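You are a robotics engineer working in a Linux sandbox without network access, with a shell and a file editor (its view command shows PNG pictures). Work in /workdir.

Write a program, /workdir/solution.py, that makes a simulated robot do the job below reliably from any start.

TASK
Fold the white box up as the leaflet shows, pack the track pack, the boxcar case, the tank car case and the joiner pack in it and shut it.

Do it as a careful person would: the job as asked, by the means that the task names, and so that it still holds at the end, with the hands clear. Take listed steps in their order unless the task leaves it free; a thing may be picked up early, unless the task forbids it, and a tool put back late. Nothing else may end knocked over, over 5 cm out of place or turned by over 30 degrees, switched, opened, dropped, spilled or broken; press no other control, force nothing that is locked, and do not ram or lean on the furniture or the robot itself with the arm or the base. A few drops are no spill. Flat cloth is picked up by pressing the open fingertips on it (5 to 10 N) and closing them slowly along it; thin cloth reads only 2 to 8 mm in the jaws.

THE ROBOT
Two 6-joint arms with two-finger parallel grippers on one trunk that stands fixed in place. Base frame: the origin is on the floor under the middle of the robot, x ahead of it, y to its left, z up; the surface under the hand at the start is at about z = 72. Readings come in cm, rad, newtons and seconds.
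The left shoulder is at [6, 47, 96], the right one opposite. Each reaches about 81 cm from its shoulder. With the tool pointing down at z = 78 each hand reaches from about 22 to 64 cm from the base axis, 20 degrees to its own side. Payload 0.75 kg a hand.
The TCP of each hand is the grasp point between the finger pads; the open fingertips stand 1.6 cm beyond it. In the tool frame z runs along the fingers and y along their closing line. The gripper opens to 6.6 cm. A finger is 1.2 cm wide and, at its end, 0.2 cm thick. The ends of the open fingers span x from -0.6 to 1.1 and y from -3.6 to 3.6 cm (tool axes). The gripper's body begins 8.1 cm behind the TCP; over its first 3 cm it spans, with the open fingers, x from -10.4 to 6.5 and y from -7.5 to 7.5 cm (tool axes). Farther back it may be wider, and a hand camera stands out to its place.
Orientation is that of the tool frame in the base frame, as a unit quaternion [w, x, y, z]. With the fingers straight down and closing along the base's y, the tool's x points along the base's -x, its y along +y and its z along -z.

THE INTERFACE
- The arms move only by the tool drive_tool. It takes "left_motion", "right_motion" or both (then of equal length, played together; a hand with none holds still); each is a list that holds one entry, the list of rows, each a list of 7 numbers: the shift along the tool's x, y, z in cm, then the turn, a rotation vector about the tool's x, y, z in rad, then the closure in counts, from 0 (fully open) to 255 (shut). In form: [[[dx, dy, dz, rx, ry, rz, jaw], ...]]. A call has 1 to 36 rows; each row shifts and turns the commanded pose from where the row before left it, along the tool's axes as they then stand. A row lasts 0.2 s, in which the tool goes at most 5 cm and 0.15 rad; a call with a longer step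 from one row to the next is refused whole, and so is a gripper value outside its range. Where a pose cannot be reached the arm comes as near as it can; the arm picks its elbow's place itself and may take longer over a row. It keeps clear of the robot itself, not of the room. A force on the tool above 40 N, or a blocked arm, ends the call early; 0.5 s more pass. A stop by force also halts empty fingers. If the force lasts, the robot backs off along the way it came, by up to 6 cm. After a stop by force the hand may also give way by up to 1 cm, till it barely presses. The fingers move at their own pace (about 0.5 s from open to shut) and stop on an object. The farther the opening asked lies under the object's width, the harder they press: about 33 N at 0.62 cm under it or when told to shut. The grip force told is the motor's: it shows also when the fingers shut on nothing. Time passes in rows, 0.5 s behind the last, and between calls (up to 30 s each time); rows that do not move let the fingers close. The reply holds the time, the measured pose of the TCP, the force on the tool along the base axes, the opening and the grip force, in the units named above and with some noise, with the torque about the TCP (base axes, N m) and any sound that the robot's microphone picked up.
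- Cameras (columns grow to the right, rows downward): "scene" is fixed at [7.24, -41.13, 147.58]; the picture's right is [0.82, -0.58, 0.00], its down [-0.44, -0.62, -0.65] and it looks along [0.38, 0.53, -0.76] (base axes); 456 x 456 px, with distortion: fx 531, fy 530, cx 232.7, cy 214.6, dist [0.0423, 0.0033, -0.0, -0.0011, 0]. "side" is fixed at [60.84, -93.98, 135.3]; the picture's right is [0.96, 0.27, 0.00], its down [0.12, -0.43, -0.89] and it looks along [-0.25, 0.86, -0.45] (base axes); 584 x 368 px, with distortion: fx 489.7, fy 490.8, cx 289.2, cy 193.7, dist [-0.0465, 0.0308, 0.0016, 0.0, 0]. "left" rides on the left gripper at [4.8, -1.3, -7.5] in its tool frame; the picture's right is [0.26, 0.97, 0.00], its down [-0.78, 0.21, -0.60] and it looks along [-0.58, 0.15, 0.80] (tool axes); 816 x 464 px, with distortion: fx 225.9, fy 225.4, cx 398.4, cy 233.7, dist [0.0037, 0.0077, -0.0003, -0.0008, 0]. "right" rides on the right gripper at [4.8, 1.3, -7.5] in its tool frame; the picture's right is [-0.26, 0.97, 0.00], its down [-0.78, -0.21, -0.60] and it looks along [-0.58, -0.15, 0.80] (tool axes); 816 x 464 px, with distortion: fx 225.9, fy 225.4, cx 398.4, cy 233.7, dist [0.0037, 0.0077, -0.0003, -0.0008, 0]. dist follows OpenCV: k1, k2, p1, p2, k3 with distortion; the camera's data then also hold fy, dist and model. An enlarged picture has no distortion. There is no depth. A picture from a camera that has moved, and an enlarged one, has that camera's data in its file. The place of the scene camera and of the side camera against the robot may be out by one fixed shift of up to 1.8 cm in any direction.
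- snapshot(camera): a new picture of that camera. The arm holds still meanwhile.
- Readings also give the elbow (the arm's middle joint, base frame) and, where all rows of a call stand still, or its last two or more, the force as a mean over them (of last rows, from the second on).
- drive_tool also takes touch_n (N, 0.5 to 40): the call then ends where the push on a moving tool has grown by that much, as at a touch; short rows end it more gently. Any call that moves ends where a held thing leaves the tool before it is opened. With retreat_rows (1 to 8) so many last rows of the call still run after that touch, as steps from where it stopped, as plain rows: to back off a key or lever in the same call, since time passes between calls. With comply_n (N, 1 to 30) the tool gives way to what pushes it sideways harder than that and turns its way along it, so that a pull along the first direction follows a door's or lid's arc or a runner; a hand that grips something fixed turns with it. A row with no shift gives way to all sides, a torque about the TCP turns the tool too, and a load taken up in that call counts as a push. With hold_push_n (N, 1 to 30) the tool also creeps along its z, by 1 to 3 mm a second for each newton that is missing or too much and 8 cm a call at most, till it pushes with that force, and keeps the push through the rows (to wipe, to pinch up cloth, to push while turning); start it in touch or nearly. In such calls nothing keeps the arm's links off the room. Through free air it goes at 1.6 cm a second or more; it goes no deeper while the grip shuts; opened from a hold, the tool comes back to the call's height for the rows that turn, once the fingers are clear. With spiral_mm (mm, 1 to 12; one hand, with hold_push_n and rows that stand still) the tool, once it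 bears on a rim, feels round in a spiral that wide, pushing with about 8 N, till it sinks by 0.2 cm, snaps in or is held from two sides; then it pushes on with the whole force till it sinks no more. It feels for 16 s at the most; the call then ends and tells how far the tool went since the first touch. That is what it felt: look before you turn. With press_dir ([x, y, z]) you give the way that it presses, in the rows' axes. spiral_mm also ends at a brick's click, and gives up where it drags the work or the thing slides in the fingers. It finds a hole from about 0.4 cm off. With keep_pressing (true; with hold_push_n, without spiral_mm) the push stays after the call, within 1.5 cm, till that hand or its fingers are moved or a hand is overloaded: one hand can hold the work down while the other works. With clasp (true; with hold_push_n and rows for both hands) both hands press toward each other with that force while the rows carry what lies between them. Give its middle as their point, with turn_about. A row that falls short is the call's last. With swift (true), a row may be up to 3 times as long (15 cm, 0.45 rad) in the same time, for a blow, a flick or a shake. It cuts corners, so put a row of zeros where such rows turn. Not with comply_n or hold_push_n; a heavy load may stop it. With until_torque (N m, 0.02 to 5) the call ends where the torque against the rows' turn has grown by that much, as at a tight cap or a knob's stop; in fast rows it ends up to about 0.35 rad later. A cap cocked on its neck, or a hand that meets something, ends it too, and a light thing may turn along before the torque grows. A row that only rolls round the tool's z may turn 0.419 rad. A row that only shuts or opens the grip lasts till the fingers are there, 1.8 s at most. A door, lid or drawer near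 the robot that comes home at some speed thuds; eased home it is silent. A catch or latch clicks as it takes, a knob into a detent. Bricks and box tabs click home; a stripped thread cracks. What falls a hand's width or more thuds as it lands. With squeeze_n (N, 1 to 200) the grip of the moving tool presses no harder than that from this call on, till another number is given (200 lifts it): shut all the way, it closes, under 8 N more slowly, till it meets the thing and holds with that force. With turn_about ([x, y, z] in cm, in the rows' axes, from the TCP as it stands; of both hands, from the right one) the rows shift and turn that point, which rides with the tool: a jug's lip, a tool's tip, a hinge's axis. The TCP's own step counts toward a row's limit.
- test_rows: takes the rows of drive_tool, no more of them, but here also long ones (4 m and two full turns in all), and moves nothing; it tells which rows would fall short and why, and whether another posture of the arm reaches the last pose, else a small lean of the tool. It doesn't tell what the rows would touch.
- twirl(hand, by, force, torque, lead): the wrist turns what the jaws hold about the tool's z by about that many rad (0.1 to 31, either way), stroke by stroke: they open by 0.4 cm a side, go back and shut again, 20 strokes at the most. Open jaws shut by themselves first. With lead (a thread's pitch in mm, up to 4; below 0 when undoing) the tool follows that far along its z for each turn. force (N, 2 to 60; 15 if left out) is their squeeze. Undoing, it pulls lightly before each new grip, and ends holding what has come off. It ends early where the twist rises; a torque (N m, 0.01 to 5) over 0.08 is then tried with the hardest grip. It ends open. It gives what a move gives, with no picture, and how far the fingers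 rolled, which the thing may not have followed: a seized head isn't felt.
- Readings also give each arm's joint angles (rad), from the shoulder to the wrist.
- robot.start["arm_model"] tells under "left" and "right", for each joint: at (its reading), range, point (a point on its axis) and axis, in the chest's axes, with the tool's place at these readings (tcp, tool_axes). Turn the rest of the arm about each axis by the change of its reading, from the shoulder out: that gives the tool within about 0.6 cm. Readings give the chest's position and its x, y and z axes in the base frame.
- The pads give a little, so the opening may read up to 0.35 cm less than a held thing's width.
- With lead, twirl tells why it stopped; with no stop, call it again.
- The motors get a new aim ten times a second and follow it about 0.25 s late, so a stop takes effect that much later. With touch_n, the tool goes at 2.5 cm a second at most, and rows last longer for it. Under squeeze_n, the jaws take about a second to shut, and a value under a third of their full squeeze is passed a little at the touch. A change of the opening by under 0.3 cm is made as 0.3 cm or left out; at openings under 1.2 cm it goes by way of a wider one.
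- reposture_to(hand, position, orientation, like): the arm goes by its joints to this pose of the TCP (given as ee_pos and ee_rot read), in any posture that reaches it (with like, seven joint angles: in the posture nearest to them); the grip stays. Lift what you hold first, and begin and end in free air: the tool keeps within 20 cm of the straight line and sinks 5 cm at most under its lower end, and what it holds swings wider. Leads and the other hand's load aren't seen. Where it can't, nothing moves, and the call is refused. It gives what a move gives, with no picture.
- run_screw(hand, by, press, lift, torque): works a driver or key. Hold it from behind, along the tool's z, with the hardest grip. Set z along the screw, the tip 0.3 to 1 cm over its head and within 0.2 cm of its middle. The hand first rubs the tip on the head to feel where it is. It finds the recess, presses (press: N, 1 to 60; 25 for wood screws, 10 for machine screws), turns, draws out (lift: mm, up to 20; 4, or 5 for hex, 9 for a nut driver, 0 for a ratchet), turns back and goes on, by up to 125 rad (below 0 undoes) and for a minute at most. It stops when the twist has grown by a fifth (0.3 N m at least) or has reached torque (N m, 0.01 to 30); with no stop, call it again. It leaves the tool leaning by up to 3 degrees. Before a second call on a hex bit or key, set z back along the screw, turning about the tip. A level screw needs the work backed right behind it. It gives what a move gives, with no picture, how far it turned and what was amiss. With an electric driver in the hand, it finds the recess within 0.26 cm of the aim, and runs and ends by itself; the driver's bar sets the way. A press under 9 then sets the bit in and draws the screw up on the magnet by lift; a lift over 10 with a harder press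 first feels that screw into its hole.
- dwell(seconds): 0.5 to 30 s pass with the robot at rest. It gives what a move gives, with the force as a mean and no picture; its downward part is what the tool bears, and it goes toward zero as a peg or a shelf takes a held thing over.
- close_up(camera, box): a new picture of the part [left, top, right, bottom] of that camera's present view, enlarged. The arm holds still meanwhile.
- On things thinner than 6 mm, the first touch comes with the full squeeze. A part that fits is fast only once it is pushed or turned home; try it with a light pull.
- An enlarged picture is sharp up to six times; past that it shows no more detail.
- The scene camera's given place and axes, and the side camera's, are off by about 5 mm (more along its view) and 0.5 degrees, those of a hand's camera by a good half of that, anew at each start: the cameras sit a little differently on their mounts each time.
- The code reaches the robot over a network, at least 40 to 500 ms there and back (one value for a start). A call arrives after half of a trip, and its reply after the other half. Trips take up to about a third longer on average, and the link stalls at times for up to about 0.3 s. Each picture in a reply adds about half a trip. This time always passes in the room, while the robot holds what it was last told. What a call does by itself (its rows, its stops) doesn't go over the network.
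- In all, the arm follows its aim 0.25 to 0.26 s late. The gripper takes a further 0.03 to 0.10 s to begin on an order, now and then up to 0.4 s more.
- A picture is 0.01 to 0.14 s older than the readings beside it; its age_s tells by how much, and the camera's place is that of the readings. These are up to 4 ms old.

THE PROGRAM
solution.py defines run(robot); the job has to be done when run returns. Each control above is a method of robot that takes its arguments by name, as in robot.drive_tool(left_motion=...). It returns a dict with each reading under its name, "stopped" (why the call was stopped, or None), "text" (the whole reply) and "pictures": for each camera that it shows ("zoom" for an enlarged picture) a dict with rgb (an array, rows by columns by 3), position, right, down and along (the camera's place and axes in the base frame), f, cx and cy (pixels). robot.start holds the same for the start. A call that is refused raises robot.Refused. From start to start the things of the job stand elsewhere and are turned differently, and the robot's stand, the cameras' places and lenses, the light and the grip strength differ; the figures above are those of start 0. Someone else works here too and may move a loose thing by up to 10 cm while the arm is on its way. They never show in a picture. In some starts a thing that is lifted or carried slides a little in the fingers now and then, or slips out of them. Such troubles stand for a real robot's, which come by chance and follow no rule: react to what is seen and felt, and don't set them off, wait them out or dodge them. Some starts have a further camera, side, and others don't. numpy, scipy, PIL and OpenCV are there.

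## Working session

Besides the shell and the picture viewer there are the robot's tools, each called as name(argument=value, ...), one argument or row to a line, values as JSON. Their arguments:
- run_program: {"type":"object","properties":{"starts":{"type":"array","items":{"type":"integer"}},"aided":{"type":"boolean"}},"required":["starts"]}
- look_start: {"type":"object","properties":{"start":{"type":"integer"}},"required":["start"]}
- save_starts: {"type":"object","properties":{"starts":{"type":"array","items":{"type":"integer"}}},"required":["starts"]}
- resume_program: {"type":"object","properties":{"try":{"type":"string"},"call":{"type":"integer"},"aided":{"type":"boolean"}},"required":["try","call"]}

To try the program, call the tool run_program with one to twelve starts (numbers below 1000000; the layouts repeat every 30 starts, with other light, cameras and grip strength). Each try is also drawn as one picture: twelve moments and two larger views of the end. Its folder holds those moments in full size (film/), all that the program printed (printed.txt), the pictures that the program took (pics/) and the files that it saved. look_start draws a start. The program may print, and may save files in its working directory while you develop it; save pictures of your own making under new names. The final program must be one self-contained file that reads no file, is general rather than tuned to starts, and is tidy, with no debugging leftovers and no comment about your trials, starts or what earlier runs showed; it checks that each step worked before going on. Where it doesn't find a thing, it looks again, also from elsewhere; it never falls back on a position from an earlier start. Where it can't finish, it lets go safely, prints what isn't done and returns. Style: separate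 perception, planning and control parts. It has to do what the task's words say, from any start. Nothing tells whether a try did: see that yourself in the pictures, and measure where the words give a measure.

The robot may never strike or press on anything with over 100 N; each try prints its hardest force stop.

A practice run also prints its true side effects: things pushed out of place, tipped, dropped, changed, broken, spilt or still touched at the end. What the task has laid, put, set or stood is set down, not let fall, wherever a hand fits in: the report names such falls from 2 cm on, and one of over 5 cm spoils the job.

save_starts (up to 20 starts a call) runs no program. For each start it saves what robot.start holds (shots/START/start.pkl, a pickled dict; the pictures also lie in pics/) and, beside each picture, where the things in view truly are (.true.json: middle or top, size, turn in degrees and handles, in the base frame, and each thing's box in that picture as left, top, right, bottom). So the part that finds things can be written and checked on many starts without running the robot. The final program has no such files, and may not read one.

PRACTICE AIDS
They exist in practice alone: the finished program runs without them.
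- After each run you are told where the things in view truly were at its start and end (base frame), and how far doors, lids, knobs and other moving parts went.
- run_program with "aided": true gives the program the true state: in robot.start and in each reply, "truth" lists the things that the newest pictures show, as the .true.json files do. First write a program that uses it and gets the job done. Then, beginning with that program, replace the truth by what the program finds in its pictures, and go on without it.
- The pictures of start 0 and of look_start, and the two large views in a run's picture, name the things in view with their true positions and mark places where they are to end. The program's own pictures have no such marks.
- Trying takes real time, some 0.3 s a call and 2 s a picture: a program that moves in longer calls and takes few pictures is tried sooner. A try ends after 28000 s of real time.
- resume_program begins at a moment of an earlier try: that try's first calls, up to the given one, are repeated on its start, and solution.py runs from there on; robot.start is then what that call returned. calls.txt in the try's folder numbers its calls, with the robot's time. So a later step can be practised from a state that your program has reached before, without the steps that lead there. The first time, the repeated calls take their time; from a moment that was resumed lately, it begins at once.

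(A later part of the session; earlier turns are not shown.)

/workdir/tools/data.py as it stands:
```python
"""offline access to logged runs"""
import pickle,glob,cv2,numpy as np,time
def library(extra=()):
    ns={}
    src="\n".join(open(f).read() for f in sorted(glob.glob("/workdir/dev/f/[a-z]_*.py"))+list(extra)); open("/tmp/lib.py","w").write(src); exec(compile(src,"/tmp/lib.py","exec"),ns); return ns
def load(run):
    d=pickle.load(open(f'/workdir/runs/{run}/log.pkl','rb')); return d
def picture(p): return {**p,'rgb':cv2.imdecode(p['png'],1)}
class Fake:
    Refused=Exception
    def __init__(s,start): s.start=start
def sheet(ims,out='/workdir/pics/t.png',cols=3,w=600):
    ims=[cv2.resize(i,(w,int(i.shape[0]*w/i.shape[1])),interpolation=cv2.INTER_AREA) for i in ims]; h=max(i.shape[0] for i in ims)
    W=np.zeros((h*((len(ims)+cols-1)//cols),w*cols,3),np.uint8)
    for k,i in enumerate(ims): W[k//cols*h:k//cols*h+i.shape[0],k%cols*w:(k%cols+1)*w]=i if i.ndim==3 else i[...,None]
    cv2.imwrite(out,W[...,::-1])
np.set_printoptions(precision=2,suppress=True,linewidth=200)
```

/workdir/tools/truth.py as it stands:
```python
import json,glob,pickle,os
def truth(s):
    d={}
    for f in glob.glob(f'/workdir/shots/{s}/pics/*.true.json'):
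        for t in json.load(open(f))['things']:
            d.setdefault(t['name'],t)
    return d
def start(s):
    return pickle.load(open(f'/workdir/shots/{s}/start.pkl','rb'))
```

```bash
cd /workdir && cat tools/sim.py; cat tools/dump.py; cat dev/v12.py; ls; ls runs 2>/dev/null | tail -5
```

```text
"""rendering dry run: perfect (skewed) arms, the box follows the program's belief with noise"""
import sys,os,traceback; sys.path.insert(0,'/workdir/tools'); sys.path.insert(0,'/workdir/dev')
from data import *
from truth import start
from scipy.spatial import ConvexHull
L=library(); globals().update(L)
ROOMS=pickle.load(open('/workdir/dev/rooms.pkl','rb'))
L['FRICTION'][:]=0
Arm.aim=lambda self,q,F: self.nominal.forward(q)
class Refused(Exception): pass
COL={'joiner pack':(50,90,190),'tank car case':(50,150,70),'boxcar case':(190,50,45),'track pack':(230,200,40),'board':(200,150,100)}
def hulls(w):
    jaw=JAW+[0,w/2,0]; inner=jaw*[1,0,1]+[0,w/2,0]
    a=np.r_[jaw,inner]; return [ConvexHull(x).equations for x in (a,a*[1,-1,1],BODY[:10],BODY[10:])]
def surface(box):
    pts=[]
    for name,(_,_,_,o) in PANELS.items():
        pts.append(np.array([box.on(name,*p) for p in CELLS[name]]))
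    return np.concatenate(pts+[border(box)])
CELLS={}
for k,name in enumerate(PANELS):
    g=grid(np.arange(-15,15,1.0),np.arange(-20,35,1.0)); CELLS[name]=g[View.pick(PANEL_MAP,g*20+800)==k]
    if not len(CELLS[name]): CELLS[name]=np.array([PANELS[name][1]])
class Sim:
    Refused=Refused
    def __init__(s,n):
        s.rng=np.random.default_rng(n); s.start=start(n%30); r=ROOMS[n%30]; leaf=r['leaf'].copy()
        if n%30 in(12,17): leaf=np.array([r['box'][0]+25,25,0])
        edge=r['edge'] if 37<leaf[0]-r['edge']<45 else leaf[0]-41
        s.room=Room(edge,r['wall'] if r['wall']>60 else 75,leaf); s.room.slabs={'board':(r['board'],0),**{k:(np.array(p,float),0.6) for k,p in r['packs'].items()}}
        s.box=Box(*r['box']); s.r={k:v for k,v in s.start.items() if k not in('pictures','arm_model')}; s.r['text']=''; s.r['stopped']=None
        s.eyes={a.name:a.eye for a in Rig(Fake(s.start)).arms}; s.q={a.name:a.joints() for a in Rig(Fake(s.start)).arms}
        for e in s.eyes.values(): e.learn(s.rng.normal(size=17)*Eye.SPREAD*0.5)
        s.held={}; s.calls=s.pics=0; s.travelling=False; s.tag=''; s.warned=set(); s.worst={}; s.shots=[]
    def warn(s,kind,msg):
        if (s.tag,kind) not in s.warned or (kind in('hands','room','box') and msg[1]<s.worst[s.tag,kind]-0.5): s.warned.add((s.tag,kind)); s.worst[s.tag,kind]=msg[1]; print('   !!',s.tag,kind,*msg)
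    def links(s,h):
        p,R,pts,_=s.eyes[h].kin.chain(s.q[h]); t=np.linspace(0,1,8)[:,None]
        return np.r_[pts[1]+(pts[2]-pts[1])*t,pts[2]+(pts[3]-pts[2])*t,pts[3]+(p-12*R[:,2]-pts[3])*t], p+hand_points(s.r[h+'_grip_width'])@R.T
    def put(s,h,p,R):
        e=s.eyes[h]; q=e.nominal.inverse(p-TABLE+1.6*R[:,2],R)
        if e.nominal.margin(q)<-0.05: s.warn('reach',(h,p)); return
        s.q[h]=q; s.r[h+'_ee_pos']=list(p); s.r[h+'_ee_rot']=list(np.roll(Rotation.from_matrix(R).as_quat(),1))
    def check(s,h):
        links,hand=s.links(h); o='left' if h=='right' else 'right'; l2,h2=s.links(o)
        g=s.room.gaps(hand,list(PACKS)+['board'] if not s.travelling else list(s.held.get(h,[])[:1])).min()
        if g<0.1: s.warn('room',(h,round(g,1),hand[0].round()))
        g=s.room.gaps(links,s.room.slabs).min()
        if g<3: s.warn('links-room',(h,round(g,1)))
        d=np.linalg.norm(links[:,None]-l2,axis=2).min()
        if d<9: s.warn('links',(h,round(d,1)))
        p,R=s.eyes[h].kin.forward(s.q[h]); H=hulls(s.r[h+'_grip_width'])
        loc=(h2-p)@R; d=min((loc@E[:,:3].T+E[:,3]).max(1).min() for E in H)
        if d<0.15: s.warn('hands',(h,round(d,1),s.travelling,s.job.box.local(p).round(),R[:,0].round(1)))
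        if s.travelling:
            loc=(s.surf-p)@R; d=min((loc@E[:,:3].T+E[:,3]).max(1).min() for E in H)
            if d<0.3: s.warn('box',(h,round(d,1),p.round()))
    def drive_tool(s,**k):
        s.calls+=1; n=max(len(k.get(h+'_motion',[[]])[0]) for h in('left','right')); assert 1<=n<=36
        if s.travelling: s.surf=surface(s.job.box)
        for i in range(n):
          for h in('left','right'):
            if h+'_motion' not in k: continue
            row=k[h+'_motion'][0][i]
            if np.linalg.norm(row[:3])>5 or (np.linalg.norm(row[3:6])>0.15): raise Refused('step %s'%row)
            p=np.array(s.r[h+'_ee_pos']); R=Rotation.from_quat(np.roll(s.r[h+'_ee_rot'],-1)).as_matrix()
            s.put(h,p+R@row[:3],R@rotation(row[3:6])); w=6.59*(1-row[6]/255); p,R=s.eyes[h].kin.forward(s.q[h])
            if h in s.held:
                name,width,dp,dR=s.held[h]; c=p+R@dp; s.room.slabs[name]=np.r_[c[:2],heading((R@dR)[:,0])],c[2]
                if w>width+0.2:
                    del s.held[h]
                    if abs(c[2]-0.16)>0.5: s.warn('drop',(name,c))
                    s.inbox=getattr(s,'inbox',{}); s.inbox[name]=s.box.local(c),heading((R@dR)[:,0])-s.box['yaw']
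                else: w=width
            else:
                for name in PACKS:
                    place,base=s.room.slabs[name]
                    if np.linalg.norm(p-np.r_[place[:2],base+1])<1.5:
                        width=np.abs(R[:,1]@turn(Z,place[2]))[:2]@PACKS[name].size[:2]; width=min(PACKS[name].size[:2],key=lambda a:abs(a-width))
                        if w<width: s.held[h]=name,width,(np.r_[place[:2],base]-p)@R,R.T@turn(Z,place[2]); w=width
            s.r[h+'_grip_width']=round(w,2)
            if i%2==0: s.check(h)
        s.r['t']+=0.8+0.2*n
        return dict(s.r)
    def reposture_to(s,hand,position,orientation,**k):
        s.put(hand,np.array(position),Rotation.from_quat(np.roll(orientation,-1)).as_matrix()); return dict(s.r)
    def dwell(s,seconds): s.r['t']+=seconds; s.calls+=1; return dict(s.r)
    def snapshot(s,camera):
        s.pics+=1; s.r['t']+=0.4; e=s.eyes[camera]; pic=dict(s.start['pictures'][camera]); pos,ax=e.camera(s.q[camera])
        u,v=np.meshgrid(np.arange(816.),np.arange(464.)); x,y=(u-pic['cx'])/pic['f'],(v-pic['cy'])/pic['fy']; pic['dist']=np.zeros(5)
        rays=(np.stack([x,y,0*x+1],-1)@ax.T).astype(np.float32); t=np.where(rays[...,2]<-0.01,-pos[2]/np.minimum(rays[...,2],-0.01),1e4); g=pos+t[...,None]*rays
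        img=np.where((g[...,0]>s.room.edge)&(g[...,1]<s.room.wall)&(t<1e4),150.,np.where(np.abs(g[...,1]-s.room.wall)<0.7,100,np.where(g[...,1]>s.room.wall,160,110)))[...,None]*np.array([1,1,1.]); depth=t+0.05
        def poly(pts,col):
            d=(pts-pos)@ax; out=[]
            for a,b in zip(d,np.roll(d,-1,0)):
                if a[2]>0.5: out.append(a)
                if (a[2]>0.5)!=(b[2]>0.5): out.append(a+(b-a)*(0.5-a[2])/(b[2]-a[2]))
            if len(out)<3: return
            d=np.array(out); px=np.c_[pic['cx']+pic['f']*d[:,0]/d[:,2],pic['cy']+pic['fy']*d[:,1]/d[:,2]]
            m=np.zeros((464*2,816*2),np.uint8); cv2.fillPoly(m,[np.round((px*2+0.5)*16).astype(np.int32)],255,shift=4); m=cv2.resize(m,(816,464),interpolation=cv2.INTER_AREA); i=np.nonzero(m)
            n=unit(np.cross(pts-pts[0],np.roll(pts,-1,0)-pts[0]).sum(0)); n*=np.sign(n@(pos-pts[0])); tt=((pts[0]-pos)@n)/np.minimum(rays[i]@n,-1e-4)
            ok=tt<depth[i]+0.02; i=tuple(a[ok] for a in i); a=m[i][:,None]/255; a=np.where(np.abs(img[i]-np.array(col)*(0.68+0.32*max(n[2],-0.5))).max(1,keepdims=True)<3,1,a)
            img[i]=img[i]*(1-a)+a*np.array(col)*(0.68+0.32*max(n[2],-0.5)+0.03*n[0]); depth[i]=np.where(a[:,0]>0.5,tt[ok],depth[i])
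        for name,(_,_,_,o) in PANELS.items(): poly(np.array([s.box.on(name,*p) for p in o]),(235,230,220))
        for name,(_,_,_,o) in PANELS.items():
            for a,b in zip(o,o[1:]+o[:1]):
                k=np.linalg.norm(BORDER_POINT[:,:2]-(np.array(a)+b)/2,axis=1)+9*(BORDER_PANEL!=list(PANELS).index(name))
                if RIM[k.argmin()] and abs(s.box.frame(name)[0][2,2])<0.95: poly(np.array([s.box.on(name,*a,-0.08),s.box.on(name,*b,-0.08),s.box.on(name,*b,0.08),s.box.on(name,*a,0.08)]),(130,95,60))
        lf=s.room.leaflet; poly(np.array([lf.at(0,-21,0),lf.at(0,21,0),lf.at(13,21,26),lf.at(13,-21,26)]),(300,300,300))
        for name,(place,base) in s.room.slabs.items():
            a,b,c=PACKS.get(name,BOARD).size; B=Box(*place); cs=[(a/2,b/2),(-a/2,b/2),(-a/2,-b/2),(a/2,-b/2)]
            for c0,c1 in zip(cs,cs[1:]+cs[:1]): poly(np.array([B.at(*c0,base),B.at(*c1,base),B.at(*c1,base+c),B.at(*c0,base+c)]),COL[name])
            poly(np.array([B.at(*p,base+c) for p in cs]),COL[name])
        p,R=e.kin.forward(s.q[camera])
        for side in(1,-1):
            d=(p+((FINGER+[0,s.r[camera+'_grip_width']/2,0])*[1,side,1])@R.T-pos)@ax; d[:,2]=np.maximum(d[:,2],0.01)
            cv2.fillConvexPoly(img,cv2.convexHull(np.c_[pic['cx']+pic['f']*(d[:,0]/d[:,2]).clip(-9,9),pic['cy']+pic['fy']*(d[:,1]/d[:,2]).clip(-9,9)].astype(np.int32)),(25,25,25))
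        pic['rgb']=(img+s.rng.normal(size=(464,816,1))*2).clip(0,255).astype(np.uint8); p,R=e.nominal.forward(s.q[camera]); A=R@e.mount[1]
        pic.update(position=p+R@e.mount[0]+TABLE,right=A[:,0],down=A[:,1],along=A[:,2]); s.shots=s.shots[-5:]+[pic['rgb']]
        return dict(pictures={camera:pic},text='',stopped=None)
class Dry(Job):
    def __init__(s,m): super().__init__(m); s.m=m; m.job=s
    def follow(s):
        m=s.m; b=s.box
        m.box=b.but({**{k:b[k]+m.rng.normal()*d for k,d in zip(PLACE,(0.3,0.3,1))},**{k:b[k]+m.rng.normal()*1.5 for k in s.names}})
        for name,(c,yaw) in getattr(m,'inbox',{}).items(): m.room.slabs[name]=np.r_[m.box.at(*c)[:2],yaw+m.box['yaw']],0.16
    def observe(s,arm):
        s.names=[n for g in s.doubts for n in g]; s.follow(); t0=time.time(); n0=s.m.pics
        try: super().observe(arm)
        finally:
            d={k:round(s.box[k]-s.m.box[k],1) for k in[*PLACE,*s.names]}
            if V or max(map(abs,d.values()))>2 or s.m.pics-n0>2: print('   obs',s.m.tag,arm.name,s.m.pics-n0,'%.1fs'%(time.time()-t0),s.box.place.round(1),{k:float(v) for k,v in d.items()})
    def travel(s,arm,goal):
        s.m.travelling=True
        try: super().travel(arm,goal)
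        finally: s.m.travelling=False
    def map_room(s,views):
        super().map_room(views); r,t=s.room,s.m.room
        if abs(r.edge-t.edge)>1 or abs(r.wall-t.wall)>2 or np.abs(r.leaflet.place-t.leaflet.place).max()>3: print('   room',len(views),r.edge,t.edge,r.wall,t.wall,r.leaflet.place,t.leaflet.place)
    def lift_edge(s,way): super().lift_edge(way); return True
    def latch(s,way,box): super().latch(way,box); return True
    def rock(s,*a): r=super().rock(*a); return r+8*(r>78)
    def shift(s,place):
        if V: print('   shift',s.box.place.round(1),place)
        super().shift(place)
def wrap(name):
    f=getattr(Job,name)
    def g(s,*a):
        s.m.tag=name+str(a[0] if a else ''); t0,c0=s.m.r['t'],time.time()
        try: return f(s,*a)
        except Trouble: 
            if V: traceback.print_exc(limit=-3)
            s.m.fails=getattr(s.m,'fails',0)+1
            if s.m.fails>2: traceback.print_exc(limit=-2); raise SystemExit
            raise
        finally:
            if V: print(s.m.tag,'robot %.0f cpu %.0f'%(s.m.r['t']-t0,time.time()-c0),s.box and s.box.place.round(1),flush=True)
    setattr(Dry,name,g)
for name in 'survey raise_flap fold_ears fold_front raise_back stow shut'.split(): wrap(name)
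if __name__=='__main__':
    V='-v' in sys.argv
    for n in map(int,[a for a in sys.argv[1:] if a!='-v']):
        m=Sim(n); t0=time.time(); print('LAYOUT',n,flush=True)
        try: print('undone',Dry(m).work(),'robot %.0f calls %d pics %d cpu %.0f'%(m.r['t'],m.calls,m.pics,time.time()-t0),flush=True)
        except SystemExit: sheet(m.shots)
        except Exception: traceback.print_exc(limit=-4); sheet(m.shots) if m.shots else 0
"""dump.py run first last : calibrated fingertip in the box frame, force, width"""
import sys; sys.path.insert(0,'/workdir/tools')
from data import *
import re
L=library(); globals().update(L)
def arms_of(d):
    st=dict(d['start']); st['pictures']={c:{**p,'rgb':None} for c,p in st['pictures'].items()}
    rig=Rig(Fake(st)); S=d['states'][0]
    for a in rig.arms: a.eye.mount=S['arms'][a.name]['mount']; a.eye.learn(S['arms'][a.name]['values']); a.eye.grey=S['arms'][a.name]['grey']
    return rig
def box_at(d,n):
    c=[o for o in d['obs'] if o['n1']<=n and (o['got'] or o['true'])]
    s=(c[-1]['got'] or c[-1]['true']) if c else d['states'][0]['box']
    return Box(s['x'],s['y'],s['yaw'],s)
def dump(run,idx,d=None):
    d=d or load(run); rig=arms_of(d); box=box_at(d,idx[0]); print(run,'box',box.place)
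    for i in idx:
        l=d['log'][i-1]; r=l['reply']
        if 't' not in r: continue
        rig.reply=r
        for a in rig.arms:
            if a.name+'_motion' not in l['args'] and l['name']=='drive_tool': continue
            p,R=a.pose(); z=R[:,2]@box.R; n=len(l['args'].get(a.name+'_motion',[[]])[0])
            note=r['stopped'] or ''
            m=re.search(r'[^.]*out of reach[^\n]*',r['text']); note+=m[0][:200] if m else ''
            print(i,a.name[0],'r%d'%n,box.local(p).round(2),'lean %.0f %.0f'%tuple(np.degrees(np.arcsin(z[:2]))),'F',(np.array(r[a.name+'_force'])@box.R).round(),'w',r[a.name+'_grip_width'],r[a.name+'_finger_force'],l['args'].get('squeeze_n',''),note[:230],''.join(re.findall('heard.*',r['text'])))
if __name__=='__main__':
    dump(sys.argv[1],range(int(sys.argv[2]),int(sys.argv[3])+1))
import sys; sys.path.insert(0,'/workdir/tools')
from data import *
from truth import start
L=library(); globals().update(L)
ROOMS=pickle.load(open('/workdir/dev/rooms.pkl','rb'))
def room_of(n):
    r=ROOMS[n]; leaf=r['leaf'].copy()
    if n in(12,17): leaf=np.array([r['box'][0]+25,25,0])
    edge=r['edge'] if 37<leaf[0]-r['edge']<45 else leaf[0]-41
    room=Room(edge,r['wall'] if r['wall']>60 else 75,leaf); room.slabs={'board':(r['board'],0),**{k:(p,0.6) for k,p in r['packs'].items()}}
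    return room,Box(*r['box'])
def takeable(room,ways,name):
    place,base=room.slabs[name]; out=[]
    for w in ways:
        if w.cost>=EASY: continue
        g=w.take(place,base); e=min(room.ease(w.arm,(g['p']+z*Z)[None],g['R'][None],g['w'],[name,'board'])[0][0] for z in(0,w.CARRY))
        if e>0: out.append((e*(1-w.cost/EASY),w))
    return out
if __name__=='__main__':
  rig=Rig(Fake(start(0))); rep=Repertoire(*rig.arms)
  for n in map(int,sys.argv[1:]):
    room,box=room_of(n); line=f'{n:2d} {box.place.round().astype(int)}'; t0=time.time()
    def stage(tag,needs,after={},near=None):
        global box,line
        try:
            p=room.site(box,needs,rep.movers(box),near); moved=np.abs(p-box.place).max()>0; box=box.moved(p)
            r=min(room.best(w,box,box.place[None])[0] for w in needs); w=room.choose(needs[0],box)
            line+=f" |{tag}{'R' if tag[0] in 'rlwt' and w.arm.name=='right' else ''} {'%d,%d,%d'%tuple(p) if moved else '='} {r:.1f}"
        except Trouble as e: line+=f' |{tag} FAIL'
        box=box.but(after)
    stage('rs',[rep.straddles('right side')],{'right side':90,'right front ear':-25,'right back ear':-25})
    stage('ls',[rep.straddles('left side')],{'left side':90,'left front ear':-25,'left back ear':-25})
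    for s,nm in((1,'right'),(-1,'left')): stage('e',[rep.twists(s,1),rep.twists(s,-1),rep.pins(s)],{nm+' front ear':90,nm+' back ear':90})
    stage('F0',[rep.curls(True)],{'front wall':90,'wall top':90,'inner wall':90}); stage('F1',[rep.curls(False)])
    stage('wr',[rep.straddles('right lid wing')],{'right lid wing':99}); stage('wl',[rep.straddles('left lid wing')],{'left lid wing':99}); stage('t',[rep.straddles('lid flap')],{'lid flap':50})
    stage('S',[rep.scoops(),rep.shuts()],{'back wall':37,'lid':8})
    ok={}
    for m in(1,-1):
        needs=[list({(w.arm,w.lean,w.flip):w for _,w in sorted(takeable(room,rep.stows(k,m),k),key=lambda t:t[0])}.values()) for k in PACKS]
        if all(needs): ok[m]=needs
    if ok:
        m=max(ok,key=lambda m:min(room.best(w,box,box.place[None])[0] for w in ok[m])); stage('P%d'%m,ok[m]); line+=''.join(room.choose(w,box).arm.name[0] for w in ok[m]) if 'FAIL' not in line[-5:] else ''
    else: line+=' |P NOPICK'
    stage('C',[rep.shuts()])
    print(line,'%.0fs'%(time.time()-t0),flush=True)
dev
diag.txt
pics
runs
shots
solution.py
start0
tools
063_start18
063_start20
063_start24
063_start7
063_start9
```

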